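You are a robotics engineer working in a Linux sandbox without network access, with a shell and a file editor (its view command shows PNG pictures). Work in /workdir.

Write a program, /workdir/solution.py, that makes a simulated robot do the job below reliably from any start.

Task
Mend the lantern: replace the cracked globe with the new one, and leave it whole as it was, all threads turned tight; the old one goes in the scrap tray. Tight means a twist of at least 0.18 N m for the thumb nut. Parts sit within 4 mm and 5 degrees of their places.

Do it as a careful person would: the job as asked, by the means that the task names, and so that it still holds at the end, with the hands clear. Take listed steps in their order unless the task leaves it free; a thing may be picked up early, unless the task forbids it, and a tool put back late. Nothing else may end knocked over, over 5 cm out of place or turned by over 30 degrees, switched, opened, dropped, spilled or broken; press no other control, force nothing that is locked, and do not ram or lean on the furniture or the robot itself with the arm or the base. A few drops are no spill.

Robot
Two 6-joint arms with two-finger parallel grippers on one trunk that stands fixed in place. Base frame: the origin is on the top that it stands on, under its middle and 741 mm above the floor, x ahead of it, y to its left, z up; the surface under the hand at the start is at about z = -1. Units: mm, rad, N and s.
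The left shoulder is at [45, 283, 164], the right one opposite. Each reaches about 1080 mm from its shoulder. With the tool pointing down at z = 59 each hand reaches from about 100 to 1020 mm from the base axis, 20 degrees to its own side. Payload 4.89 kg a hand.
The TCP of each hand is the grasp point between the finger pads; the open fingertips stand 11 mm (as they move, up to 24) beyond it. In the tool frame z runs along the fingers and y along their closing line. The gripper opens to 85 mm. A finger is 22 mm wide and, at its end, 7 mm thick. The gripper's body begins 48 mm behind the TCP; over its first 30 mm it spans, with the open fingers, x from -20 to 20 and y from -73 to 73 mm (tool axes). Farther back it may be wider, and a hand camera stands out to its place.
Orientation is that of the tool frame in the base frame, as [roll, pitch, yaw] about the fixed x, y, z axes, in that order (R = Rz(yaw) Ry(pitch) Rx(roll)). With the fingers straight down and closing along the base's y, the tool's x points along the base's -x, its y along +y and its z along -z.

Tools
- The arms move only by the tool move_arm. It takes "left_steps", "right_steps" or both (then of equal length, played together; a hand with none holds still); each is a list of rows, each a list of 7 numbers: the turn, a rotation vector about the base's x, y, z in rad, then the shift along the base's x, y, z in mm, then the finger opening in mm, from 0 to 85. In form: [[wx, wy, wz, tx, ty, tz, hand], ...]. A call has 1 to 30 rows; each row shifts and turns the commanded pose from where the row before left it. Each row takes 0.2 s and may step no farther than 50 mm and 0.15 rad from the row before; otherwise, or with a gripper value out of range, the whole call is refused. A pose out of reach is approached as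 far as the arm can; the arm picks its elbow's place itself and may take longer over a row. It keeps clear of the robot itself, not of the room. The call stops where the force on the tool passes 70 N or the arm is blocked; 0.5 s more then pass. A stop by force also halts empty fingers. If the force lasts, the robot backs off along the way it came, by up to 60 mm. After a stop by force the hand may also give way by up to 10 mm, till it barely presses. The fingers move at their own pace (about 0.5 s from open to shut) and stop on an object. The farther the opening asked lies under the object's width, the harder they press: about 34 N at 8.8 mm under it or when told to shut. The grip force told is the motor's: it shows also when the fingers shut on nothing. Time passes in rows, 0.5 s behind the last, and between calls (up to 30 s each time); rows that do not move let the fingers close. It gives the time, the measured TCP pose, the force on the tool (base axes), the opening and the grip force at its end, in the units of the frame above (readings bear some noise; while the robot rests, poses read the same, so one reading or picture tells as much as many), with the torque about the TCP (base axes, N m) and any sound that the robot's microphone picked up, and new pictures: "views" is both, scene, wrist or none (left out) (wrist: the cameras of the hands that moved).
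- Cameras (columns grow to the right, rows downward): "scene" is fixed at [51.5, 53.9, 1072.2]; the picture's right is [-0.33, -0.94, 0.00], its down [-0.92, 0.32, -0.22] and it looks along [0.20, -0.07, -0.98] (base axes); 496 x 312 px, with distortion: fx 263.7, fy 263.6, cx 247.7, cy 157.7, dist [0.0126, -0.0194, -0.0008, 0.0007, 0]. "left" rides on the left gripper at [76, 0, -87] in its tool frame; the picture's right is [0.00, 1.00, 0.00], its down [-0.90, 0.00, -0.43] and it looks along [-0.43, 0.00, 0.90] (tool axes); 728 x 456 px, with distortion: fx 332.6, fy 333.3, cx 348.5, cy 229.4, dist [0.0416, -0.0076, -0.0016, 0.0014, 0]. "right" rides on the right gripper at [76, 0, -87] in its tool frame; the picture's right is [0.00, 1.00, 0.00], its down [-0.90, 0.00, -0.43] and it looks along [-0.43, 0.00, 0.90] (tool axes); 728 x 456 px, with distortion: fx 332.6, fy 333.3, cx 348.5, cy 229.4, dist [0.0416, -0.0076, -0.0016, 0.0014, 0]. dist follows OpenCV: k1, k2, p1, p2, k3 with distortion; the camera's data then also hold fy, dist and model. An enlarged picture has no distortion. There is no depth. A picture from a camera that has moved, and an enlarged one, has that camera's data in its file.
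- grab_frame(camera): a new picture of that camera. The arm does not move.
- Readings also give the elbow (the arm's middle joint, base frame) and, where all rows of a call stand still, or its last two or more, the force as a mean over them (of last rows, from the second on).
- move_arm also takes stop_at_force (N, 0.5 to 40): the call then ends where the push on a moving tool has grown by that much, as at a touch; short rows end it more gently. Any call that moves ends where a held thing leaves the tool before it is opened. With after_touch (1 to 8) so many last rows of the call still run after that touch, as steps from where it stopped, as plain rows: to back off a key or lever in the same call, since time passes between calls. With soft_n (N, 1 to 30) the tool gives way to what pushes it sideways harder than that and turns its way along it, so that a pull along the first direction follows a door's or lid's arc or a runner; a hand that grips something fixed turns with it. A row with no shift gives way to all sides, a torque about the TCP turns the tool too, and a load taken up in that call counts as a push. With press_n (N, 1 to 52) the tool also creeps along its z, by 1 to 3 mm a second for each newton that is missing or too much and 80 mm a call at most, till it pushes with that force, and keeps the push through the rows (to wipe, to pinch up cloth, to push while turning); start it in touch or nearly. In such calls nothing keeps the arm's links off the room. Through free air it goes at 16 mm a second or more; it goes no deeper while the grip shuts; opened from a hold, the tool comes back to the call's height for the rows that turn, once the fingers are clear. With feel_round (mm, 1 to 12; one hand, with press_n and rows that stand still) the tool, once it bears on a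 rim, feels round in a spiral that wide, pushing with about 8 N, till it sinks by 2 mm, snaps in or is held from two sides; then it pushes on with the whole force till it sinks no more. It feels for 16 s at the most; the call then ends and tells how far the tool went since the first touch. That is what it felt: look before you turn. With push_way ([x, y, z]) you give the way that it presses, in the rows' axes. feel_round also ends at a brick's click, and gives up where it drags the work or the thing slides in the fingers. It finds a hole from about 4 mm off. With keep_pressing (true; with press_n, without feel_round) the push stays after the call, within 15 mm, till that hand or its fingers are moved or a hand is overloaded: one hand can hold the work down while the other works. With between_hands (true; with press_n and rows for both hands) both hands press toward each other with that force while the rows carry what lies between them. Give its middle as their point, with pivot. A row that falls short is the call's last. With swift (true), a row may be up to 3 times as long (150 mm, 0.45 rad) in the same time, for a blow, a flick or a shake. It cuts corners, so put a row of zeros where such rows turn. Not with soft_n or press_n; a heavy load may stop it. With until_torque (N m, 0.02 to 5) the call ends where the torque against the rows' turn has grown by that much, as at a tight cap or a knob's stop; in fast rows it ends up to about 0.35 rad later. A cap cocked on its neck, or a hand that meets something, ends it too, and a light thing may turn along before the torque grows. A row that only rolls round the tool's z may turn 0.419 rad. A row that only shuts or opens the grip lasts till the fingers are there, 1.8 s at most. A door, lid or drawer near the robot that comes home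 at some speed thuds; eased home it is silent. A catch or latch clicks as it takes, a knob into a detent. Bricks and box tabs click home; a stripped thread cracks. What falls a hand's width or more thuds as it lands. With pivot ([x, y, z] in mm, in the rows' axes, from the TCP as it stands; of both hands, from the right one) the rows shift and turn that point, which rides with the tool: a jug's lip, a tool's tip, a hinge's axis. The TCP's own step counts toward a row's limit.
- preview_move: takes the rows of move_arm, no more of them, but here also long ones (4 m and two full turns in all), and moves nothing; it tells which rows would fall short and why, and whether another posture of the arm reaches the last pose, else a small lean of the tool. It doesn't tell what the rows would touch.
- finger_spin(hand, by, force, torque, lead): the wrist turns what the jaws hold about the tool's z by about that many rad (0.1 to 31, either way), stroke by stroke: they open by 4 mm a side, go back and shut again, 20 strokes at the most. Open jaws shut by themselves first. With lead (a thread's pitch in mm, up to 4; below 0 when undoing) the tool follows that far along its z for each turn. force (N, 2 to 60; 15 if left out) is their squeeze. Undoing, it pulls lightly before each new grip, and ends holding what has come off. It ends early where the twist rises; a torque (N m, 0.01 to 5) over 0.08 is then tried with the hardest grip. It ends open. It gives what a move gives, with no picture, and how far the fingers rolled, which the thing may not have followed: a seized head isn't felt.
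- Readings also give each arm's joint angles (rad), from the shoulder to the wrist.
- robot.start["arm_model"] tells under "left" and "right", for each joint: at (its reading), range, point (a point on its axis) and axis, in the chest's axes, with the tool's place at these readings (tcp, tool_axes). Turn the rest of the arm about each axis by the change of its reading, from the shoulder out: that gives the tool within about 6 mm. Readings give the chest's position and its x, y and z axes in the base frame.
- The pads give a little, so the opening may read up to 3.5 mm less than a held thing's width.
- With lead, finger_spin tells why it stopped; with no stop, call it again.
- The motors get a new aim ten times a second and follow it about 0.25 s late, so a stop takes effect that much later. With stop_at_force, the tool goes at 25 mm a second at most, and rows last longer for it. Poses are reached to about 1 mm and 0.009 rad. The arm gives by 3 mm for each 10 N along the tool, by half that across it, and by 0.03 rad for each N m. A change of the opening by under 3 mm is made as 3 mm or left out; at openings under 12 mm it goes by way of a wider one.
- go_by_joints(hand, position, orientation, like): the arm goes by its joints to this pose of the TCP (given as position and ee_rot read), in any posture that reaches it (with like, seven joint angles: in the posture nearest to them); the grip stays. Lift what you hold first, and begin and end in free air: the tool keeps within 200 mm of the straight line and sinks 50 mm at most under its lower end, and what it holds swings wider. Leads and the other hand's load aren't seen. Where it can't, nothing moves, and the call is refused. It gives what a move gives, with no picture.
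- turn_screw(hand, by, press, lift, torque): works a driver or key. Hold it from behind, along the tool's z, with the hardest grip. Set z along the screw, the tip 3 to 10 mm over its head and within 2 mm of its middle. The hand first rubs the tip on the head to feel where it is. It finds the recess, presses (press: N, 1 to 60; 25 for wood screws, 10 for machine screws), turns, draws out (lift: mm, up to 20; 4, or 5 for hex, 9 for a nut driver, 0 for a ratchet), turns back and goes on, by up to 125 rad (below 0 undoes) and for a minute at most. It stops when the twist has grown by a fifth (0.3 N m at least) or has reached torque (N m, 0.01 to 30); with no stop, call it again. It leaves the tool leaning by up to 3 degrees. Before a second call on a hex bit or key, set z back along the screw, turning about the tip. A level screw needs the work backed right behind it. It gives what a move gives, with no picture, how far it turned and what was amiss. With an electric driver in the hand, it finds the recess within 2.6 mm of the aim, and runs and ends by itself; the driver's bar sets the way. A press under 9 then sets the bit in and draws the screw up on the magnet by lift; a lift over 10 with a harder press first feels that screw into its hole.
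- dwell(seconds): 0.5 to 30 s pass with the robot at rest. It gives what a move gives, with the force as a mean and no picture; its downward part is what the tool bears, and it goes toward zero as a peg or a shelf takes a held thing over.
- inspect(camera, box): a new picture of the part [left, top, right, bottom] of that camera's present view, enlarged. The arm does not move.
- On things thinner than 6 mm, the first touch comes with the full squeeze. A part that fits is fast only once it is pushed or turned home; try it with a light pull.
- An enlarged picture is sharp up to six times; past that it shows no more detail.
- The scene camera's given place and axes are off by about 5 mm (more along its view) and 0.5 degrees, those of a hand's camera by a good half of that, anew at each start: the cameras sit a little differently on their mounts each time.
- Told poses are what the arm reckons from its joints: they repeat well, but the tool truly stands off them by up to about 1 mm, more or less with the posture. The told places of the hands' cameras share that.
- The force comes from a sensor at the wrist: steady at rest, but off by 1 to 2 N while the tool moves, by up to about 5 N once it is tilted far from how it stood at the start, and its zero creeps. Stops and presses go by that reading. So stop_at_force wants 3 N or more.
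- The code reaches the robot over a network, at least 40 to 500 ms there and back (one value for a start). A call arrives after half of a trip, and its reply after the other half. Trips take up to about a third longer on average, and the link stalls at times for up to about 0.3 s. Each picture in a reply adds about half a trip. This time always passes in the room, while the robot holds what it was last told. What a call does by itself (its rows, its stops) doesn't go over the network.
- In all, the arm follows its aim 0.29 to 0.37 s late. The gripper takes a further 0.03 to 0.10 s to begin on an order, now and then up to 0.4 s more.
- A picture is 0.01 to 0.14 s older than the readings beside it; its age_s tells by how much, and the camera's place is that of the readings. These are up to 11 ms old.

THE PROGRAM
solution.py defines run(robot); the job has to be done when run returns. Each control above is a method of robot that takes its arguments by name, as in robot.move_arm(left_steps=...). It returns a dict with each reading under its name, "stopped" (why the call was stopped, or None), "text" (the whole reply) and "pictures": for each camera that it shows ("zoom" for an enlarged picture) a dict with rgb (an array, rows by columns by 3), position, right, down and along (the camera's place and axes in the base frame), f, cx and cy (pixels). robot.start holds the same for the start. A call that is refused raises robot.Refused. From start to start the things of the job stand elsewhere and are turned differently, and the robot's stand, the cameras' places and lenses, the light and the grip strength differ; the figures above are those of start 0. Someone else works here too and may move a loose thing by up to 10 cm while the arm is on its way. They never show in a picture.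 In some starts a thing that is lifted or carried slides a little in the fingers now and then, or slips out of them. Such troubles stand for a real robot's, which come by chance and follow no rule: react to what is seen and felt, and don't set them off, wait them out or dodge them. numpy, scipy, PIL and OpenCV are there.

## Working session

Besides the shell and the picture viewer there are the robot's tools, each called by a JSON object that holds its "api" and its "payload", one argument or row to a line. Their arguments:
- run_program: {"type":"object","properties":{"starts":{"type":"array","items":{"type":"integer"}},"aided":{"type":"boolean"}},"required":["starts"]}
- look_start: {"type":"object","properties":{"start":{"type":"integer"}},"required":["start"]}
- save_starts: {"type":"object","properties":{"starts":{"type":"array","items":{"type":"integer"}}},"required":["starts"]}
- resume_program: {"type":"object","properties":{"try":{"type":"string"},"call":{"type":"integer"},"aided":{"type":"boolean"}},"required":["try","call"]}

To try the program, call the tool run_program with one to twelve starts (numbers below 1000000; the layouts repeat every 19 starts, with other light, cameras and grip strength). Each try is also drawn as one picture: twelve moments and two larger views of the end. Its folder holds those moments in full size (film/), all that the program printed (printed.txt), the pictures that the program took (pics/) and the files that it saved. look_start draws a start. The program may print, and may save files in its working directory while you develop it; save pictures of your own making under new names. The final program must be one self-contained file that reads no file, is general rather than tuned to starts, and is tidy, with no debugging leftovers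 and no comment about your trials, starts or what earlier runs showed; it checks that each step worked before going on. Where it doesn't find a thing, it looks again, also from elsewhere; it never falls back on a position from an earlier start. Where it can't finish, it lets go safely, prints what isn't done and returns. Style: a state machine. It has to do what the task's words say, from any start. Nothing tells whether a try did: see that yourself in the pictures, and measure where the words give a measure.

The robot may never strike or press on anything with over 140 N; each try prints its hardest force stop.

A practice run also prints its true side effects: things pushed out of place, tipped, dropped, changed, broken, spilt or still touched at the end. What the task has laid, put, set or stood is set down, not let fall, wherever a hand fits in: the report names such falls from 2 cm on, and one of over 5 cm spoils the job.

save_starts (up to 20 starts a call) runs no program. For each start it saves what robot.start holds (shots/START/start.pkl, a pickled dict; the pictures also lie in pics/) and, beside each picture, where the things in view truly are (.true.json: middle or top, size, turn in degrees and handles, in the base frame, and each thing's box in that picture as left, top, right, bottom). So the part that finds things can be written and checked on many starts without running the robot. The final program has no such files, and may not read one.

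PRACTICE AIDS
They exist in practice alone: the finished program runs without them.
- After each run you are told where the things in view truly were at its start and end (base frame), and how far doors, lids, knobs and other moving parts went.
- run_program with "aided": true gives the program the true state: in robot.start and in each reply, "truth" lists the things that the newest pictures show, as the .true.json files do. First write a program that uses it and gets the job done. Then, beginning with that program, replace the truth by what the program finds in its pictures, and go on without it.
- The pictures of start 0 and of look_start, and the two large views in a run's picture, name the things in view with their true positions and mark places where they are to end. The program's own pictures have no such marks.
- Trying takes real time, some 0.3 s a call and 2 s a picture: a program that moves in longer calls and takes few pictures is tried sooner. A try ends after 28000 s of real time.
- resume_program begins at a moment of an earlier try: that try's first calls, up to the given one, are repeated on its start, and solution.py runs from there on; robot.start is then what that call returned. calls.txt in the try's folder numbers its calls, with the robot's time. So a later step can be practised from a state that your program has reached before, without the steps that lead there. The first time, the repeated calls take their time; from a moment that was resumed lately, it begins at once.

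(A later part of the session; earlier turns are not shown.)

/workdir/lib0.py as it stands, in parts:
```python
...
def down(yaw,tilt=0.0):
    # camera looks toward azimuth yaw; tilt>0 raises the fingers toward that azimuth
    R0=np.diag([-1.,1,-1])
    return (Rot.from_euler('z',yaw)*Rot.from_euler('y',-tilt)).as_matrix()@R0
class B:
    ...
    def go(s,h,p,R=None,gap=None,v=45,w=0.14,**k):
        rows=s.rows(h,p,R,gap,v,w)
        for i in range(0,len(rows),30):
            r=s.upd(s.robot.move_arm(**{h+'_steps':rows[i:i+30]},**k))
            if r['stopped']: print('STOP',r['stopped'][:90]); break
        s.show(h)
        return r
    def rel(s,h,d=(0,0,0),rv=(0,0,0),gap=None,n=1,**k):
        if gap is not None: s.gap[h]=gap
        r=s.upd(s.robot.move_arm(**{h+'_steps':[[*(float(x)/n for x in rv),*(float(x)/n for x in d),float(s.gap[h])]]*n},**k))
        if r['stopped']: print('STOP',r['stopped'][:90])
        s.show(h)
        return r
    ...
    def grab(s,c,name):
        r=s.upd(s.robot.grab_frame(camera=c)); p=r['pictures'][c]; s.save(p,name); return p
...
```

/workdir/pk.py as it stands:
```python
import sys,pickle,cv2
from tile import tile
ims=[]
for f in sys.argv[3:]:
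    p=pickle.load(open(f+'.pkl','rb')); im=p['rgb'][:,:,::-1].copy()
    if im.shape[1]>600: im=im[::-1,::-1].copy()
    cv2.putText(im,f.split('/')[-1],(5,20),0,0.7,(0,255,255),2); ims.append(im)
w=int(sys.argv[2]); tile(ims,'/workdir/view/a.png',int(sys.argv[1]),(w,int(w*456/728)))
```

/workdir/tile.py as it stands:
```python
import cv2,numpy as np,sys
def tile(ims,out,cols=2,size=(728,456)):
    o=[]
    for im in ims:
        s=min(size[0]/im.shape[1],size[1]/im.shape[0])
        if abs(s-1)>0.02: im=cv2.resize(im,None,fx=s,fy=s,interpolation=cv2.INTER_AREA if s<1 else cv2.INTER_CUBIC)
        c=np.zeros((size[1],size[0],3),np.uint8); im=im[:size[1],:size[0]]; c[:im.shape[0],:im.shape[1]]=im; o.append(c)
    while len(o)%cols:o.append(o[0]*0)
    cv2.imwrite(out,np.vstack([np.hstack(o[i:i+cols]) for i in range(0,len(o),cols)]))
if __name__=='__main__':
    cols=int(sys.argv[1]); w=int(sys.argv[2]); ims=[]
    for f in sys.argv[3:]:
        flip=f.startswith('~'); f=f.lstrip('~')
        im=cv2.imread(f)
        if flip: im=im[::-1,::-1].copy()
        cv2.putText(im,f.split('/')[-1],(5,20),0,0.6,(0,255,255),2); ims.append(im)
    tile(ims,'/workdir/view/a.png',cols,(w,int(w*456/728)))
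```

View /workdir/view/a.png

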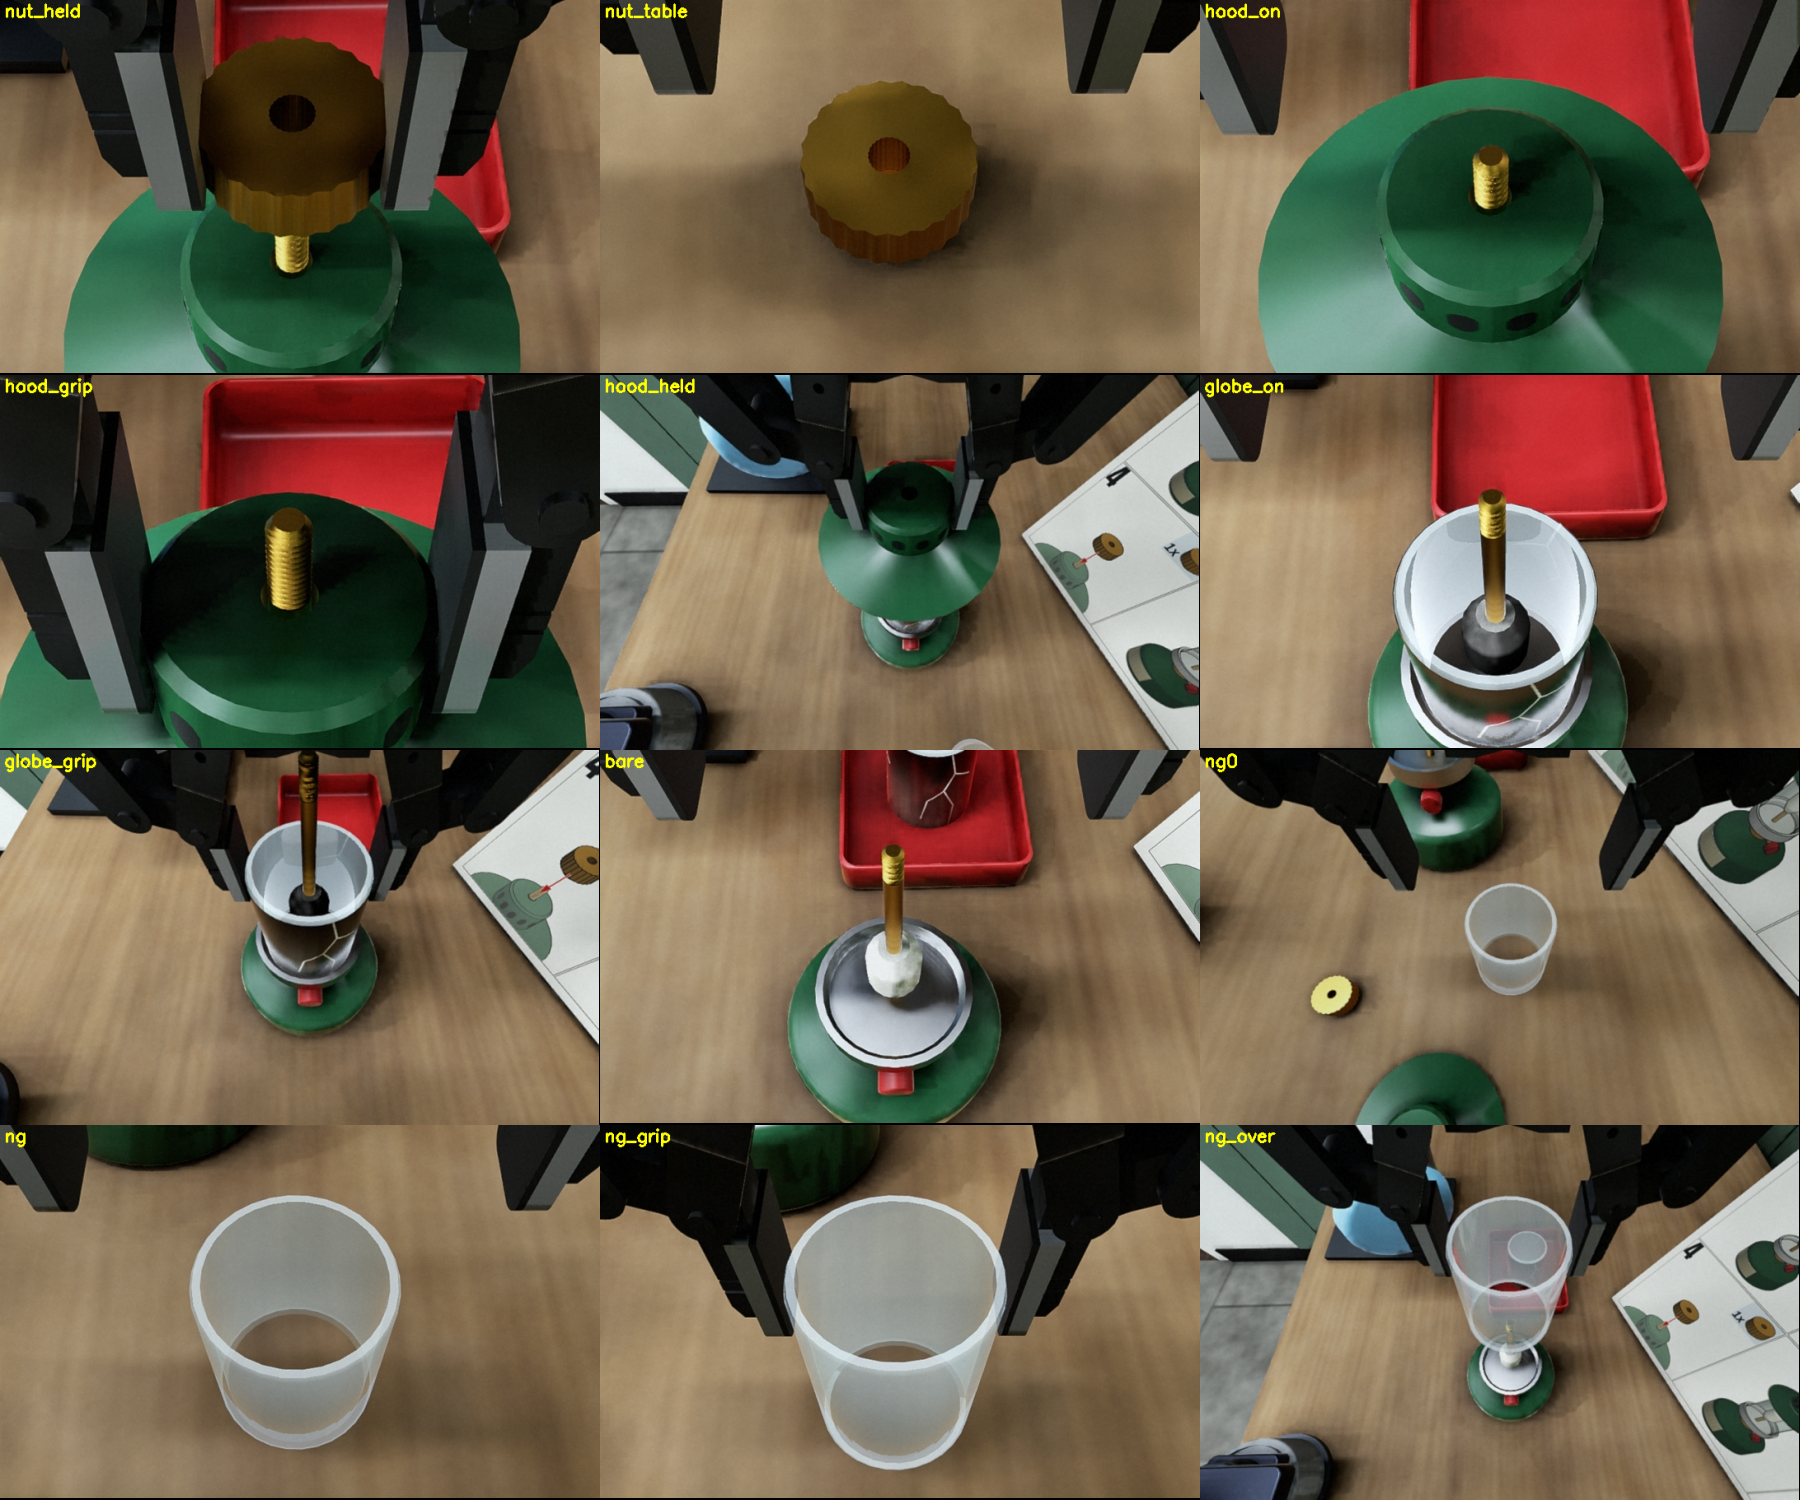

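```bash
cd /workdir && cp solution.py old_aided.py && cat lib0.py > solution.py && cat >> solution.py <<'E'
import time
def run(robot):
    b=B(robot)
    for h,s in(('left',1),('right',-1)):
        b.go(h,[230,s*310,660],down(0))
    for h in('left','right','scene'): b.grab(h,'sv_'+h)
    out={}
    for h,s in(('left',1),('right',-1)):
        for k,yaw in enumerate((0,-s*1.57,s*1.2,-s*2.9)):
            b.go(h,[330,s*150,400],down(0))
            b.rel(h,rv=(0,0,yaw),n=10)
            p0=np.array(b.r[h+'_position'])
            t=time.time()
            for x in range(20,460,40):
                for y in range(-440,441,40):
                    if k and x>300: continue
                    d=np.array([x,y,320])-p0
                    r=robot.preview_move(**{h+'_steps':[[0,0,0,*map(float,d),85],[0,0,0,0,0,-160,85],[0,0,0,0,0,-85,85],[0,0,0,0,0,-55,85]]})
                    out[h,k,x,y]=({kk:v for kk,v in r.items() if kk not in('pictures','truth')})
            print(time.time()-t)
            b.rel(h,rv=(0,0,-yaw),n=10)
        b.go(h,[230,s*310,660],down(0))
    pickle.dump(out,open('reach.pkl','wb'))
E
python3 - <<'E'
import json,glob
for s in range(19):
    for f in glob.glob(f'/workdir/shots/{s}/pics/*.true.json'):
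        t=json.load(open(f))
        if isinstance(t,dict): t=t.get('things',t)
        for x in t:
            if 'tray' in x['name']: print(s,x)
    if s==0: print(t)
E
```

```text
0 {'name': 'scrap tray inside', 'top': [302.0, 171.0, 3.0], 'size': [140.0, 110.0], 'yaw': -101.0}
0 {'name': 'scrap tray', 'centre': [302.0, 171.0, 14.0], 'size': [150.0, 120.0, 30.0], 'yaw': -101.0, 'tilt': 0, 'foot_top_z': [-1.0, 29.0], 'box': [185, 149, 225, 184]}
0 {'name': 'scrap tray inside', 'top': [302.0, 171.0, 3.0], 'size': [140.0, 110.0], 'yaw': -101.0}
0 {'name': 'scrap tray', 'centre': [302.0, 171.0, 14.0], 'size': [150.0, 120.0, 30.0], 'yaw': -101.0, 'tilt': 0, 'foot_top_z': [-1.0, 29.0], 'box': [711, -11, 733, -5]}
0 {'name': 'scrap tray inside', 'top': [302.0, 171.0, 3.0], 'size': [140.0, 110.0], 'yaw': -101.0}
0 {'name': 'scrap tray', 'centre': [302.0, 171.0, 14.0], 'size': [150.0, 120.0, 30.0], 'yaw': -101.0, 'tilt': 0, 'foot_top_z': [-1.0, 29.0], 'box': [244, -4, 352, 19]}
[{'name': 'hire lantern', 'centre': [175.0, 16.0, 101.0], 'size': [112.0, 112.0, 203.0], 'yaw': -162.0, 'tilt': 0, 'foot_top_z': [-1.0, 202.0]}, {'name': 'new globe', 'centre': [149.0, -140.0, 37.0], 'size': [57.0, 57.0, 75.0], 'yaw': -3.0, 'tilt': 0, 'foot_top_z': [-1.0, 74.0]}, {'name': 'lantern hood', 'centre': [175.0, 16.0, 171.0], 'size': [100.0, 100.0, 34.0], 'yaw': -162.0, 'tilt': 0, 'foot_top_z': [154.0, 188.0]}, {'name': 'thumb nut', 'centre': [175.0, 16.0, 196.0], 'size': [28.0, 28.0, 16.0], 'yaw': -162.0, 'tilt': 0, 'foot_top_z': [188.0, 204.0]}, {'name': 'scrap tray inside', 'top': [302.0, 171.0, 3.0], 'size': [140.0, 110.0], 'yaw': -101.0}, {'name': 'lantern leaflet', 'centre': [559.0, -100.0, 132.0], 'size': [420.0, 193.0, 265.0], 'yaw': -106.0, 'tilt': 0, 'foot_top_z': [-1.0, 264.0], 'box':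 [-31, 61, 272, 376]}, {'name': 'scrap tray', 'centre': [302.0, 171.0, 14.0], 'size': [150.0, 120.0, 30.0], 'yaw': -101.0, 'tilt': 0, 'foot_top_z': [-1.0, 29.0], 'box': [244, -4, 352, 19]}]
1 {'name': 'scrap tray inside', 'top': [319.0, 242.0, -4.0], 'size': [140.0, 110.0], 'yaw': -95.0}
1 {'name': 'scrap tray inside', 'top': [319.0, 242.0, -4.0], 'size': [140.0, 110.0], 'yaw': -95.0}
1 {'name': 'scrap tray inside', 'top': [319.0, 242.0, -4.0], 'size': [140.0, 110.0], 'yaw': -95.0}
2 {'name': 'scrap tray inside', 'top': [274.0, 269.0, 4.0], 'size': [140.0, 110.0], 'yaw': -98.0}
2 {'name': 'scrap tray inside', 'top': [274.0, 269.0, 4.0], 'size': [140.0, 110.0], 'yaw': -98.0}
2 {'name': 'scrap tray inside', 'top': [274.0, 269.0, 4.0], 'size': [140.0, 110.0], 'yaw': -98.0}
3 {'name': 'scrap tray inside', 'top': [313.0, 241.0, -5.0], 'size': [140.0, 110.0], 'yaw': -98.0}
3 {'name': 'scrap tray inside', 'top': [313.0, 241.0, -5.0], 'size': [140.0, 110.0], 'yaw': -98.0}
3 {'name': 'scrap tray inside', 'top': [313.0, 241.0, -5.0], 'size': [140.0, 110.0], 'yaw': -98.0}
4 {'name': 'scrap tray inside', 'top': [213.0, 146.0, 0.0], 'size': [140.0, 110.0], 'yaw': -82.0}
4 {'name': 'scrap tray inside', 'top': [213.0, 146.0, 0.0], 'size': [140.0, 110.0], 'yaw': -82.0}
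4 {'name': 'scrap tray inside', 'top': [213.0, 146.0, 0.0], 'size': [140.0, 110.0], 'yaw': -82.0}
5 {'name': 'scrap tray inside', 'top': [213.0, 207.0, -3.0], 'size': [140.0, 110.0], 'yaw': -86.0}
5 {'name': 'scrap tray inside', 'top': [213.0, 207.0, -3.0], 'size': [140.0, 110.0], 'yaw': -86.0}
5 {'name': 'scrap tray inside', 'top': [213.0, 207.0, -3.0], 'size': [140.0, 110.0], 'yaw': -86.0}
6 {'name': 'scrap tray inside', 'top': [293.0, 153.0, -3.0], 'size': [140.0, 110.0], 'yaw': -97.0}
6 {'name': 'scrap tray inside', 'top': [293.0, 153.0, -3.0], 'size': [140.0, 110.0], 'yaw': -97.0}
6 {'name': 'scrap tray inside', 'top': [293.0, 153.0, -3.0], 'size': [140.0, 110.0], 'yaw': -97.0}
7 {'name': 'scrap tray inside', 'top': [186.0, 275.0, -4.0], 'size': [140.0, 110.0], 'yaw': -76.0}
7 {'name': 'scrap tray inside', 'top': [186.0, 275.0, -4.0], 'size': [140.0, 110.0], 'yaw': -76.0}
7 {'name': 'scrap tray inside', 'top': [186.0, 275.0, -4.0], 'size': [140.0, 110.0], 'yaw': -76.0}
8 {'name': 'scrap tray inside', 'top': [300.0, 131.0, -3.0], 'size': [140.0, 110.0], 'yaw': -104.0}
8 {'name': 'scrap tray', 'centre': [300.0, 131.0, 8.0], 'size': [150.0, 120.0, 30.0], 'yaw': -104.0, 'tilt': 0, 'foot_top_z': [-7.0, 23.0], 'box': [168, 197, 216, 241]}
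8 {'name': 'scrap tray inside', 'top': [300.0, 131.0, -3.0], 'size': [140.0, 110.0], 'yaw': -104.0}
8 {'name': 'scrap tray', 'centre': [300.0, 131.0, 8.0], 'size': [150.0, 120.0, 30.0], 'yaw': -104.0, 'tilt': 0, 'foot_top_z': [-7.0, 23.0]}
8 {'name': 'scrap tray inside', 'top': [300.0, 131.0, -3.0], 'size': [140.0, 110.0], 'yaw': -104.0}
8 {'name': 'scrap tray', 'centre': [300.0, 131.0, 8.0], 'size': [150.0, 120.0, 30.0], 'yaw': -104.0, 'tilt': 0, 'foot_top_z': [-7.0, 23.0], 'box': [371, -5, 513, 47]}
9 {'name': 'scrap tray inside', 'top': [339.0, 232.0, -6.0], 'size': [140.0, 110.0], 'yaw': -102.0}
9 {'name': 'scrap tray inside', 'top': [339.0, 232.0, -6.0], 'size': [140.0, 110.0], 'yaw': -102.0}
9 {'name': 'scrap tray inside', 'top': [339.0, 232.0, -6.0], 'size': [140.0, 110.0], 'yaw': -102.0}
10 {'name': 'scrap tray inside', 'top': [336.0, 151.0, 3.0], 'size': [140.0, 110.0], 'yaw': -100.0}
10 {'name': 'scrap tray inside', 'top': [336.0, 151.0, 3.0], 'size': [140.0, 110.0], 'yaw': -100.0}
10 {'name': 'scrap tray inside', 'top': [336.0, 151.0, 3.0], 'size': [140.0, 110.0], 'yaw': -100.0}
12 {'name': 'scrap tray inside', 'top': [310.0, 99.0, 1.0], 'size': [140.0, 110.0], 'yaw': -92.0}
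12 {'name': 'scrap tray inside', 'top': [310.0, 99.0, 1.0], 'size': [140.0, 110.0], 'yaw': -92.0}
12 {'name': 'scrap tray inside', 'top': [310.0, 99.0, 1.0], 'size': [140.0, 110.0], 'yaw': -92.0}
13 {'name': 'scrap tray inside', 'top': [341.0, 252.0, 0.0], 'size': [140.0, 110.0], 'yaw': -99.0}
13 {'name': 'scrap tray inside', 'top': [341.0, 252.0, 0.0], 'size': [140.0, 110.0], 'yaw': -99.0}
13 {'name': 'scrap tray inside', 'top': [341.0, 252.0, 0.0], 'size': [140.0, 110.0], 'yaw': -99.0}
14 {'name': 'scrap tray inside', 'top': [310.0, 155.0, -1.0], 'size': [140.0, 110.0], 'yaw': -104.0}
14 {'name': 'scrap tray', 'centre': [310.0, 155.0, 10.0], 'size': [150.0, 120.0, 30.0], 'yaw': -104.0, 'tilt': 0, 'foot_top_z': [-5.0, 25.0], 'box': [208, 196, 297, 273]}
14 {'name': 'scrap tray inside', 'top': [310.0, 155.0, -1.0], 'size': [140.0, 110.0], 'yaw': -104.0}
14 {'name': 'scrap tray', 'centre': [310.0, 155.0, 10.0], 'size': [150.0, 120.0, 30.0], 'yaw': -104.0, 'tilt': 0, 'foot_top_z': [-5.0, 25.0], 'box': [614, -11, 733, 47]}
14 {'name': 'scrap tray inside', 'top': [310.0, 155.0, -1.0], 'size': [140.0, 110.0], 'yaw': -104.0}
14 {'name': 'scrap tray', 'centre': [310.0, 155.0, 10.0], 'size': [150.0, 120.0, 30.0], 'yaw': -104.0, 'tilt': 0, 'foot_top_z': [-5.0, 25.0]}
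15 {'name': 'scrap tray inside', 'top': [154.0, 96.0, -3.0], 'size': [140.0, 110.0], 'yaw': 103.0}
15 {'name': 'scrap tray inside', 'top': [154.0, 96.0, -3.0], 'size': [140.0, 110.0], 'yaw': 103.0}
15 {'name': 'scrap tray inside', 'top': [154.0, 96.0, -3.0], 'size': [140.0, 110.0], 'yaw': 103.0}
16 {'name': 'scrap tray inside', 'top': [318.0, 216.0, 3.0], 'size': [140.0, 110.0], 'yaw': -104.0}
16 {'name': 'scrap tray', 'centre': [318.0, 216.0, 14.0], 'size': [150.0, 120.0, 30.0], 'yaw': -104.0, 'tilt': 0, 'foot_top_z': [-1.0, 29.0], 'box': [139, 220, 196, 277]}
16 {'name': 'scrap tray inside', 'top': [318.0, 216.0, 3.0], 'size': [140.0, 110.0], 'yaw': -104.0}
16 {'name': 'scrap tray', 'centre': [318.0, 216.0, 14.0], 'size': [150.0, 120.0, 30.0], 'yaw': -104.0, 'tilt': 0, 'foot_top_z': [-1.0, 29.0], 'box': [650, -11, 733, 51]}
16 {'name': 'scrap tray inside', 'top': [318.0, 216.0, 3.0], 'size': [140.0, 110.0], 'yaw': -104.0}
16 {'name': 'scrap tray', 'centre': [318.0, 216.0, 14.0], 'size': [150.0, 120.0, 30.0], 'yaw': -104.0, 'tilt': 0, 'foot_top_z': [-1.0, 29.0], 'box': [354, -5, 504, 76]}
17 {'name': 'scrap tray inside', 'top': [297.0, 252.0, -1.0], 'size': [140.0, 110.0], 'yaw': -92.0}
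17 {'name': 'scrap tray inside', 'top': [297.0, 252.0, -1.0], 'size': [140.0, 110.0], 'yaw': -92.0}
17 {'name': 'scrap tray inside', 'top': [297.0, 252.0, -1.0], 'size': [140.0, 110.0], 'yaw': -92.0}
18 {'name': 'scrap tray inside', 'top': [227.0, 119.0, -3.0], 'size': [140.0, 110.0], 'yaw': -91.0}
18 {'name': 'scrap tray inside', 'top': [227.0, 119.0, -3.0], 'size': [140.0, 110.0], 'yaw': -91.0}
18 {'name': 'scrap tray inside', 'top': [227.0, 119.0, -3.0], 'size': [140.0, 110.0], 'yaw': -91.0}
```

{"api": "run_program", "payload": {
  "starts": [8],
  "aided": true
}}

```text
start 8: the program ran to its end; ended at 590 s after 1641 calls; force stops 0; side effects: none; picture: runs/013_start8/film.png
truly, at the start (base frame, mm): hire lantern middle [287.0, -173.0, 94.0], turned 176.0 degrees; new globe middle [55.0, -138.0, 30.0], turned -141.0 degrees; lantern hood middle [287.0, -173.0, 165.0], turned 176.0 degrees; thumb nut middle [287.0, -173.0, 190.0], turned 176.0 degrees; scrap tray inside top [300.0, 131.0, -3.0], turned -104.0 degrees; lantern leaflet middle [469.0, -204.0, 125.0], turned -102.0 degrees; enamel mug middle [537.0, -668.0, 33.0], turned -98.0 degrees; scrap tray middle [300.0, 131.0, 8.0], turned -104.0 degrees
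truly, at the end (base frame, mm): hire lantern middle [287.0, -173.0, 94.0], turned 176.0 degrees; new globe middle [55.0, -138.0, 30.0], turned -141.0 degrees; lantern hood middle [287.0, -173.0, 165.0], turned 176.0 degrees; thumb nut middle [287.0, -173.0, 190.0], turned 176.0 degrees; cracked globe middle [287.0, -173.0, 110.0], turned 176.0 degrees; scrap tray inside top [300.0, 131.0, -3.0], turned -104.0 degrees
0.1 0.424
101.4 left [329.9, 150.0, 400.2] [-3.14, 0.0, 1.573] [0.0, -0.1, 0.4] [0.02, 0.01, 0.0] 85.2 0.0 -1.143
44.29380559921265
163.5 left [329.8, 150.1, 399.7] [-3.14, 0.0, -3.137] [0.1, -0.2, 0.5] [0.02, 0.02, 0.0] 85.2 0.0 0.431
164.6 left [329.9, 150.1, 400.7] [-3.14, 0.0, -3.138] [-0.5, 0.0, 0.3] [0.0, -0.05, -0.02] 85.2 0.1 0.429
167.6 left [329.9, 150.1, 400.3] [3.141, 0.0, -1.939] [-0.4, -0.3, 0.1] [0.05, -0.06, 0.0] 85.2 0.1 1.628
48.03604292869568
229.7 left [330.2, 149.8, 400.1] [-3.142, 0.0, 3.14] [-0.1, 0.3, 0.0] [-0.04, -0.02, 0.01] 85.2 0.1 0.426
230.8 left [330.2, 149.8, 400.1] [-3.142, 0.0, 3.142] [0.0, 0.0, 0.1] [0.0, 0.01, 0.01] 85.2 0.0 0.428
233.8 left [330.1, 149.7, 400.6] [3.138, -0.002, 0.242] [0.0, 0.2, 0.4] [-0.03, 0.0, 0.02] 85.2 0.1 -2.473
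46.05880641937256
296.0 left [330.1, 149.9, 400.3] [-3.14, -0.003, -3.14] [0.1, -0.8, -0.3] [0.11, 0.02, 0.01] 85.2 0.1 0.428
298.6 left [229.2, 309.8, 660.3] [3.14, 0.005, 3.14] [0.2, -0.3, -0.3] [0.04, 0.01, -0.01] 85.2 0.0 -0.147
301.1 right [328.9, -149.5, 400.0] [-3.14, -0.003, 3.14] [-1.7, 0.5, 0.3] [-0.04, -0.25, 0.0] 85.2 0.1 0.431
304.0 right [329.2, -149.5, 399.9] [3.141, 0.0, 3.14] [-1.7, 0.5, 0.5] [-0.06, -0.26, -0.01] 85.2 0.1 0.429
66.04960584640503
388.3 right [329.2, -149.5, 399.9] [3.141, 0.0, 3.14] [-1.5, 1.2, 0.6] [-0.14, -0.24, 0.0] 85.2 0.1 0.429
389.4 right [330.3, -150.3, 399.8] [3.141, 0.0, 3.14] [-1.4, 0.8, 0.3] [-0.1, -0.21, -0.01] 85.2 0.1 0.428
392.4 right [330.2, -150.3, 400.2] [3.14, 0.002, -1.564] [-0.9, 0.3, 0.0] [-0.02, -0.14, 0.01] 85.2 0.0 -1.152
49.19952034950256
454.5 right [330.2, -150.4, 399.9] [3.141, 0.0, -3.141] [-1.3, 1.4, 0.3] [-0.18, -0.18, 0.0] 85.2 0.1 0.426
455.6 right [330.2, -150.4, 399.9] [3.14, 0.0, -3.14] [-1.3, 1.3, 0.3] [-0.17, -0.18, 0.0] 85.2 0.2 0.424
458.6 right [330.6, -149.9, 400.0] [-3.14, 0.0, 1.941] [-1.3, 1.1, 0.2] [-0.15, -0.19, -0.01] 85.2 0.1 1.627
49.46270298957825
520.8 right [330.3, -149.9, 400.5] [-3.141, 0.0, -3.14] [-1.5, 1.1, -0.8] [-0.15, -0.21, 0.0] 85.2 0.0 0.426
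521.9 right [330.6, -149.6, 399.3] [-3.141, 0.0, -3.14] [-1.1, 1.1, -0.3] [-0.14, -0.17, 0.0] 85.2 0.1 0.426
524.8 right [330.5, -149.5, 399.8] [3.14, 0.004, -0.236] [-1.7, 1.0, -0.4] [-0.12, -0.25, -0.01] 85.2 0.1 -2.478
47.93336629867554
587.1 right [330.5, -149.7, 399.6] [3.141, 0.004, 3.14] [-1.8, 0.7, -0.4] [-0.08, -0.27, 0.0] 85.2 0.0 0.428
589.6 right [228.9, -309.3, 659.6] [3.14, 0.0, -3.14] [-0.8, 1.0, -0.2] [-0.14, -0.12, -0.01] 85.2 0.0 -0.15
```

```bash
cd /workdir && python3 - <<'E'
import pickle,re,collections
o=pickle.load(open('runs/013_start8/reach.pkl','rb'))
c=collections.Counter(re.sub(r'[-\d.]+','#',v['text'])[:260] for v in o.values())
for k,n in c.most_common(14): print(n,k)
print([v for v in o.values() if any('short' in k for k in v)][3])
for h in('left','right'):
    print(h)
    for x in range(420,0,-40):
        line=''
        for k in range(4):
            for y in range(440,-441,-40):
                v=o.get((h,k,x,y))
                if v is None: line+=' ';continue
                m=re.search(r'fall short: rows? (\d)',v['text'])
                line+=m.group(1) if m else ('|' if y==0 else '.')
            line+='   '
        print('%4d'%x,line)
E
python3 pk.py 2 728 runs/013_start8/sv_{left,right,scene}
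```

```text
722 every row is in reach
65 right hand would fall short: row #, #, #, # (row #: the arm would meet the other arm; short by # mm and # rad; no clear posture reaches the last pose from here)
64 left hand would fall short: row #, #, #, # (row #: the arm would meet the other arm; short by # mm and # rad; no clear posture reaches the last pose from here)
50 right hand would fall short: row # (row #: the arm would meet the robot's body; short by # mm and # rad; no clear posture reaches the last pose from here; it does with the tool turned by [#, #, #] rad about the base axes)
49 left hand would fall short: row # (row #: the arm would meet the robot's body; short by # mm and # rad; no clear posture reaches the last pose from here; it does with the tool turned by [#, #, #] rad about the base axes)
43 left hand would fall short: row #, #, #, # (row #: the arm would meet the robot's body; short by # mm and # rad; no clear posture reaches the last pose from here)
42 right hand would fall short: row #, #, #, # (row #: the arm would meet the robot's body; short by # mm and # rad; no clear posture reaches the last pose from here)
35 left hand would fall short: row #, #, #, # (row #: the arm can't take that pose from this posture; short by # mm and # rad; no clear posture reaches the last pose from here)
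35 right hand would fall short: row #, #, #, # (row #: the arm can't take that pose from this posture; short by # mm and # rad; no clear posture reaches the last pose from here)
33 left hand would fall short: row #, #, # (row #: the arm would meet the robot's body; short by # mm and # rad; no clear posture reaches the last pose from here; it does with the tool turned by [#, #, #] rad about the base axes)
33 right hand would fall short: row #, #, # (row #: the arm would meet the robot's body; short by # mm and # rad; no clear posture reaches the last pose from here; it does with the tool turned by [#, #, #] rad about the base axes)
29 left hand would fall short: row #, #, # (row #: the arm would meet the other arm; short by # mm and # rad; no clear posture reaches the last pose from here)
29 right hand would fall short: row #, #, # (row #: the arm would meet the other arm; short by # mm and # rad; no clear posture reaches the last pose from here)
27 left hand would fall short: row #, #, # (row #: the arm would meet the other arm; short by # mm and # rad; no clear posture reaches the last pose from here; it does with the tool turned by [#, #, #] rad about the base axes)
{'stopped': None, 'text': 'left hand would fall short: row 1, 2, 3, 4 (row 1: the arm would meet the other arm; short by 135.0 mm and 0.0 rad; no clear posture reaches the last pose from here)', 'left hand would fall short': 'row 1, 2, 3, 4 (row 1: the arm would meet the other arm; short by 135.0 mm and 0.0 rad; no clear posture reaches the last pose from here)'}
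left
 420 ...........|........111                                                                                 
 380 ...........|........111                                                                                 
 340 ...........|.........11                                                                                 
 300 444........|.........11   444........|.........11   444........|.........11   111........|.........11   
 260 23334......|......34.11   24344......|.........11   23444......|.........11   11144......|.........11   
 220 112334.....|.....323311   112244.....|.....222.11   112244.....|......22311   111144.....|......3..11   
 180 1112334....|....2222211   1112244....|....2222211   1112244....|...33222211   1111344....|....3222211   
 140 1111234....|...22222211   1111224....|....2222211   1111224....|..322222211   1111244....|...32222211   
 100 1111234....4...22111111   1111224....4...22111111   1111224....44.222211111   1111224....|...22212211   
  60 1111224...424.221111111   1111224...323..21111111   1111224...4224211111111   1111224...4344221111111   
  20 1111224..33133311111111   1111234...3133311111111   1111224..23213311111111   1111224..42222311111111   
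right
 420 111........|...........                                                                                 
 380 111........|...........                                                                                 
 340 11.........|...........                                                                                 
 300 11.........|........444   11.........|........444   11.........|........444   11.........|........111   
 260 11.44......|......43332   11.........|......44342   11.........|......44432   11.........|......44111   
 220 113323.....|.....433211   11.222.....|.....442211   11322......|.....442211   11..3......|.....441111   
 180 1122222....|....4332111   1122222....|....4422111   11222233...|....4422111   1122223....|....4431111   
 140 11222222...|....4321111   11222223...|....4221111   112222223..|....4221111   11222223...|....4421111   
 100 11111122...4....4321111   11111122...4....4221111   111112222.44....4221111   11221222...|....4221111   
  60 111111122.424...4221111   11111112..323...4221111   11111111242244..4221111   1111111224434...4221111   
  20 11111111333133..4221111   1111111133313...4321111   11111111331132..4221111   11111111322224..4221111   
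```

View /workdir/view/a.png

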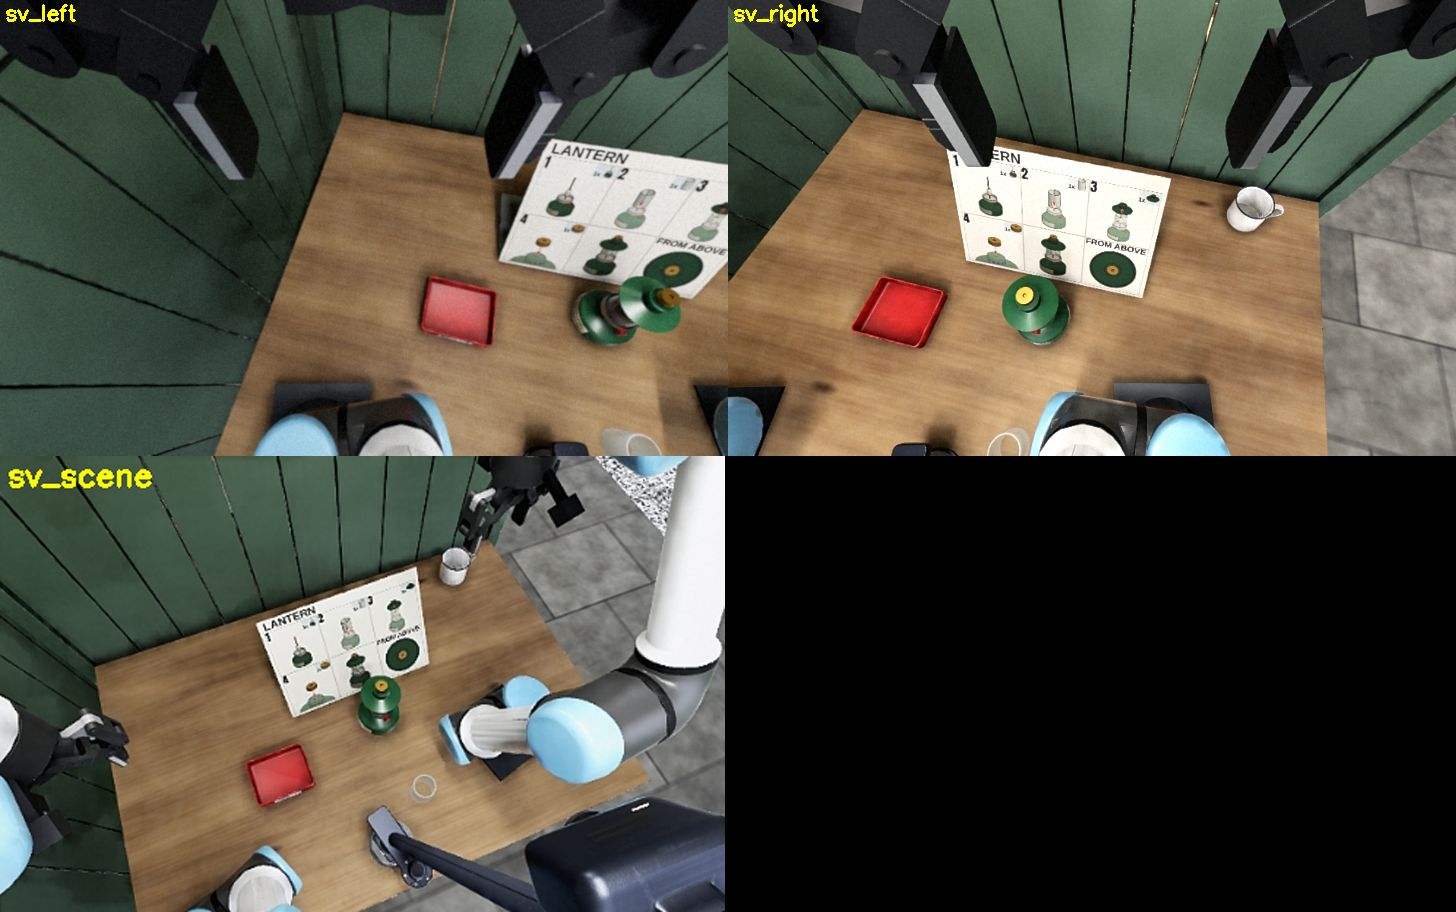

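```bash
cd /workdir && for d in runs/012_start*; do echo $d; grep -E "inhand|TAKE|left the tool|MOVED" $d/printed.txt | awk '/TAKE/{n=0;next} /inhand/{n++; if(n==1){prev=$0;next} if(n==2)print substr(prev,1,95)} {print substr($0,1,95)}' | head -14; done
```

```text
runs/012_start0
  inhand cracked globe [ 0.6 -0.  40.7  0. ] 174.7 right [174.3, 17.2, 157.7] [3.14, 0.005, -2.
  inhand cracked globe [ 0.7  0.1 47.4  0. ] 186.1 right [302.2, 170.7, 94.4] [3.141, -0.002, 0
  inhand new globe [ -0.5   0.4 179.8   0. ] 213.3 left [149.5, -140.2, 216.8] [3.141, -0.002, 
  inhand new globe [-6.000e-01  2.000e-01  2.674e+02  0.000e+00] 215.1 left [149.3, -140.1, 304
  inhand new globe [140.4  72.4 267.6   0. ] 218.5 left [174.5, 17.3, 303.8] [3.138, -0.004, -1
  inhand new globe [139.5  73.9 189.3   0. ] 221.8 left [173.7, 16.3, 226.0] [-3.14, -0.003, -1
runs/012_start1
runs/012_start10
  inhand new globe [  0.7   0.4 145.5   0. ] 181.7 left [221.7, -177.3, 182.5] [-3.138, -0.002,
  inhand new globe [2.000e-01 9.000e-01 2.666e+02 0.000e+00] 183.5 left [221.5, -177.5, 303.6] 
  inhand new globe [ 145.8 -117.3  267.6    0. ] 186.7 left [367.8, -60.8, 304.1] [-3.14, -0.00
  inhand new globe [ 148.9 -118.   265.2    0. ] 187.7 left [367.6, -60.9, 303.9] [3.135, 0.006
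  inhand new globe [ 149.  -115.2  187.7    0. ] 189.6 left [367.9, -61.2, 225.3] [-3.138, 0.00
  inhand lantern hood [  7.7   3.  253.2   0. ] 208.2 right [139.2, 133.0, 269.2] [-3.14, 0.0, 
  inhand lantern hood [  4.2   7.4 251.8   0. ] 210.5 right [139.2, 133.0, 267.8] [-3.14, 0.0, 
runs/012_start12
  inhand lantern hood [2.15e+01 1.00e-01 2.89e+02 0.00e+00] 208.0 right [132.8, 124.4, 303.0] [
  inhand lantern hood [2.140e+01 2.000e-01 2.856e+02 0.000e+00] 208.9 right [132.6, 124.4, 299.
  inhand lantern hood [ 13.   16.2 285.5   0. ] 210.2 right [132.5, 124.4, 299.5] [3.14, 0.002,
  inhand lantern hood [ 13.3  16.5 281.5   0. ] 215.2 right [132.7, 124.1, 295.5] [3.14, 0.002,
runs/012_start2
  inhand lantern hood [ 0.1  0.3 23.5  0. ] 127.5 right [196.2, 63.7, 195.5] [3.141, 0.004, -2.
  inhand lantern hood [ 0.1  0.6 28.2  0. ] 137.2 right [314.8, 110.5, 52.2] [-3.138, 0.002, 0.
  MOVED 167.7 cracked globe [273. 269. 122.] [273. 269.  41.] 0 [279.8, 267.8, 161.0]
  inhand new globe [ 64.7  31.2 297.    0. ] 187.5 left [148.8, -141.3, 334.0] [-3.142, 0.0, -1
  inhand new globe [ 64.6  31.  293.8   0. ] 188.5 left [148.6, -141.3, 330.8] [-3.142, 0.0, -1
  inhand new globe [ 29.4  65.8 293.9   0. ] 189.9 left [149.6, -140.8, 330.7] [3.14, -0.002, -
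  inhand new globe [210.6 172.1 269.2   0. ] 192.0 left [195.3, 64.8, 304.7] [3.138, -0.004, -1
  inhand new globe [211.  174.7 266.4   0. ] 193.0 left [195.4, 63.6, 305.0] [3.14, 0.009, -1.2
  inhand new globe [208.7 174.8 189.8   0. ] 194.9 left [194.7, 63.7, 226.9] [-3.128, -0.011, -
  MOVED 242.1 thumb nut [210. -85.   8.] [259. -20.   8.] 0 [210.2, -85.0, 27.1]
  inhand thumb nut [-59.4 -55.6  19.3   0. ] 243.4 right [210.1, -85.0, 27.2] [3.141, 0.003, -1
  inhand thumb nut [-59.5 -55.5 257.3   0. ] 246.2 right [209.8, -85.9, 265.0] [-3.14, 0.003, -
  inhand thumb nut [-47.6  66.1 256.7   0. ] 248.2 right [210.3, -85.7, 264.6] [-3.14, 0.004, 3
  inhand thumb nut [-51.3  64.2 257.    0. ] 250.3 right [210.1, -84.7, 265.3] [3.14, -0.009, -
runs/012_start3
  inhand thumb nut [-0.2 -1.2 19.   0. ] 91.3 right [164.8, -57.9, 214.0] [-3.141, -0.002, 0.59
[0.1, -0.2, -0.4][-0.3, -0.1, -0.7][-0.1, -0.2, -0.6]  inhand thumb nut [ 0.5  0.8 19.3  0. ] 9
  inhand thumb nut [-1.   0.1 18.7  0. ] 101.4 right [299.8, -189.7, 249.7] [-3.141, 0.002, -0.
  MOVED 130.2 lantern hood [135. 134. 146.] [135. 134.   8.] 0 [136.0, 132.7, 168.8]
  inhand cracked globe [ 0.6  0.6 41.6  0. ] 141.3 right [165.0, -57.0, 150.6] [-3.142, -0.003,
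  inhand cracked globe [ 0.5 -1.3 41.9  1. ] 145.7 right [165.1, -57.0, 295.9] [-3.141, -0.002,
  inhand new globe [-1.2 -0.6 41.1  0. ] 169.2 right [360.2, -10.3, 70.1] [-3.142, -0.003, 0.23
  inhand new globe [ 0.3  0.5 41.3  1. ] 177.0 right [165.3, -57.8, 296.3] [3.134, 0.0, -3.14] 
  inhand thumb nut [ 0.1  0.3 19.3  0. ] 208.8 right [298.7, -190.2, 18.3] [3.14, -0.002, 1.73]
  inhand thumb nut [-0.4  0.4 21.4  0. ] 217.5 right [299.7, -189.5, 29.4] [3.138, -0.005, -3.1
runs/012_start4
  MOVED 187.0 cracked globe [213. 146. 104.] [220. 153.  38.] 0 [213.1, 146.1, 145.2]
  inhand new globe [ -0.7   0.9 245.8   0. ] 208.7 left [220.7, -255.4, 279.8] [-3.141, -0.002,
  inhand new globe [ -0.4   0.6 266.6   0. ] 209.9 left [220.5, -255.0, 300.6] [-3.141, -0.002,
  inhand new globe [182.3 122.8 268.4   0. ] 213.9 left [273.7, -40.6, 301.4] [3.138, -0.003, -
  inhand new globe [179.2 124.5 191.4   0. ] 217.2 left [274.7, -42.0, 223.4] [-3.14, -0.012, -
runs/012_start5
  inhand lantern hood [ 0.6 -0.9 22.6  0. ] 141.2 right [203.0, -76.0, 187.6] [3.136, -0.002, -
  inhand lantern hood [ 0.1  0.7 22.7  0. ] 150.9 right [150.4, 50.6, 44.7] [3.142, -0.003, 1.9
  inhand cracked globe [-0.5 -0.3 41.9  0. ] 170.4 right [203.4, -77.4, 152.9] [3.137, 0.004, -
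  inhand cracked globe [-0.1  0.6 44.6  0. ] 175.1 right [203.3, -76.8, 297.6] [3.14, 0.002, 1.
  inhand cracked globe [ 0.3  0.7 50.4  1. ] 177.8 right [213.3, 206.8, 297.4] [3.142, 0.002, 1
  MOVED 184.6 cracked globe [214. 207. 164.] [214. 210.  35.] 0 [213.0, 206.6, 214.6]
  inhand new globe [8.000e-01 2.000e-01 2.446e+02 0.000e+00] 206.3 left [236.1, -282.2, 275.6] 
  inhand new globe [  1.3  -0.  266.7   0. ] 207.4 left [235.8, -281.8, 297.7] [-3.141, 0.004, 
  inhand new globe [205.3  39.5 267.4   0. ] 210.7 left [202.0, -75.7, 298.4] [-3.142, 0.0, -1.
  inhand new globe [201.   38.5 191.7   0. ] 214.0 left [203.3, -77.5, 220.1] [3.136, -0.012, -
  inhand lantern hood [ 1.4  0.  23.   0. ] 237.1 right [151.3, 49.7, 33.0] [3.134, 0.002, 1.96
  inhand lantern hood [ 0.6  0.3 28.7  0. ] 239.8 right [150.8, 49.3, 258.7] [3.136, 0.002, 1.9
runs/012_start6
  inhand thumb nut [ 0.   0.5 19.1  0. ] 97.0 right [152.7, -79.6, 216.1] [-3.141, 0.0, 0.58] [
[-0.4, -0.2, -0.8][-0.3, -0.2, -0.6][-0.5, -0.5, -1.0]  inhand thumb nut [ 0.1 -0.4 24.8  0. ] 
STOP stopped in row 6 (right hand): the held thing left the tool; the commanded pose is now the
  inhand thumb nut [ -2.1  -0.6 138.6   4. ] 111.1 right [121.2, 118.9, 140.6] [-3.142, -0.002,
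stopped in row 6 (right hand): the held thing left the tool; the commanded pose is now the meas
  inhand thumb nut [ -1.1  -0.4 138.9   0. ] 113.5 right [121.2, 118.9, 139.9] [-3.142, -0.002,
  inhand cracked globe [ 0.2  0.  41.6  0. ] 151.2 right [153.2, -79.8, 152.6] [-3.14, -0.002, 
  inhand cracked globe [-0.1  0.2 48.8  1. ] 158.0 right [292.5, 153.1, 297.8] [3.136, -0.004, 
runs/012_start7
  inhand cracked globe [ 0.2  0.1 41.7  0. ] 155.1 right [203.2, 98.0, 150.7] [3.14, 0.002, -2.
  inhand cracked globe [-10.1  -0.1  39.1  23. ] 161.4 right [190.8, 233.7, 298.9] [3.136, 0.01
  MOVED 168.1 cracked globe [192. 223. 260.] [ 62. 225.  22.] 92 [193.9, 233.6, 297.4]
  inhand new globe [ 179.1 -354.9  382.3    0. ] 182.0 left [337.1, 186.2, 411.1] [-3.141, 0.0,
  inhand new globe [ 178.9 -355.1  367.2    0. ] 183.0 left [336.9, 186.3, 396.0] [-3.141, 0.0,
  inhand new globe [ 133.2 -374.9  366.7    0. ] 184.2 left [336.9, 186.2, 395.9] [-3.142, 0.0,
runs/012_start8
  MOVED 149.2 lantern hood [125. 131. 109.] [125. 131.  10.] 0 [125.3, 130.7, 133.4]
  inhand new globe [ 52.6 -40.8 295.8   0. ] 198.8 left [113.1, -105.4, 325.8] [3.142, 0.0, 2.9
  inhand new globe [ 52.4 -40.6 283.3   0. ] 200.2 left [112.9, -105.6, 313.3] [3.142, 0.0, 2.9
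  inhand new globe [ 58.  -31.7 283.4   0. ] 201.3 left [112.9, -105.6, 313.3] [-3.14, 0.0, -3.
  inhand new globe [231.8  35.  268.7   0. ] 203.4 left [287.7, -172.5, 298.0] [-3.141, -0.003,
  inhand new globe [232.8  37.8 187.1   0. ] 206.6 left [286.2, -173.1, 219.6] [-3.129, 0.009, 
  inhand lantern hood [ 10.8  -1.3 287.5   0. ] 228.1 right [131.9, 121.8, 297.5] [-3.14, -0.00
  inhand lantern hood [  6.3   8.9 288.2   0. ] 230.9 right [131.9, 121.7, 298.2] [3.14, -0.002
  inhand lantern hood [  6.1   9.2 285.8   0. ] 234.2 right [131.7, 121.9, 295.8] [3.142, -0.00
  inhand lantern hood [  6.1   9.3 283.6   0. ] 236.8 right [131.7, 121.8, 293.6] [3.142, -0.00
  inhand thumb nut [-0.   0.6 19.9  0. ] 248.9 right [194.9, -39.6, 20.9] [-3.141, 0.003, 3.131
  inhand thumb nut [ 0.8 -0.2 21.9  0. ] 251.8 right [194.8, -39.8, 257.9] [-3.141, 0.002, 3.13
runs/012_start9
  MOVED 139.8 lantern hood [137. 133. 144.] [137. 133.   7.] 0 [137.1, 132.6, 167.4]
  inhand cracked globe [ 0.7  0.  41.5  0. ] 152.8 right [186.6, -14.5, 149.5] [-3.141, -0.002,
  inhand cracked globe [ 0.   0.3 48.5  0. ] 163.8 right [338.7, 231.9, 84.5] [-3.141, -0.003, 
STOP stopped in row 6 (right hand): the held thing left the tool; the commanded pose is now the
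  inhand new globe [-0.7  0.1 40.6  0. ] 180.9 right [390.5, 66.3, 68.6] [-3.142, -0.002, 0.37]
  inhand new globe [ -0.   -2.7 163.4   0. ] 182.7 right [390.4, 66.4, 191.4] [-3.14, 0.002, 0.
stopped in row 6 (right hand): the held thing left the tool; the commanded pose is now the meas
  inhand new globe [  2.1   3.5 163.1   0. ] 185.9 right [390.3, 66.1, 191.1] [-3.138, 0.005, 3
  inhand new globe [-203.    82.1  266.9    0. ] 188.1 right [186.0, -13.6, 294.8] [3.14, 0.0, 
  inhand new globe [-202.3   81.   190.7    0. ] 191.2 right [186.1, -14.0, 217.2] [3.133, 0.00
  inhand lantern hood [  2.2  -0.7 157.3   0. ] 203.8 right [138.0, 131.3, 164.3] [3.14, 0.002,
  inhand lantern hood [  2.1  -0.6 226.9   0. ] 205.4 right [137.9, 131.1, 233.9] [3.14, 0.0, 1
  inhand lantern hood [-1.600e+00  1.000e-01  1.564e+02  0.000e+00] 210.0 right [136.1, 134.5, 
```

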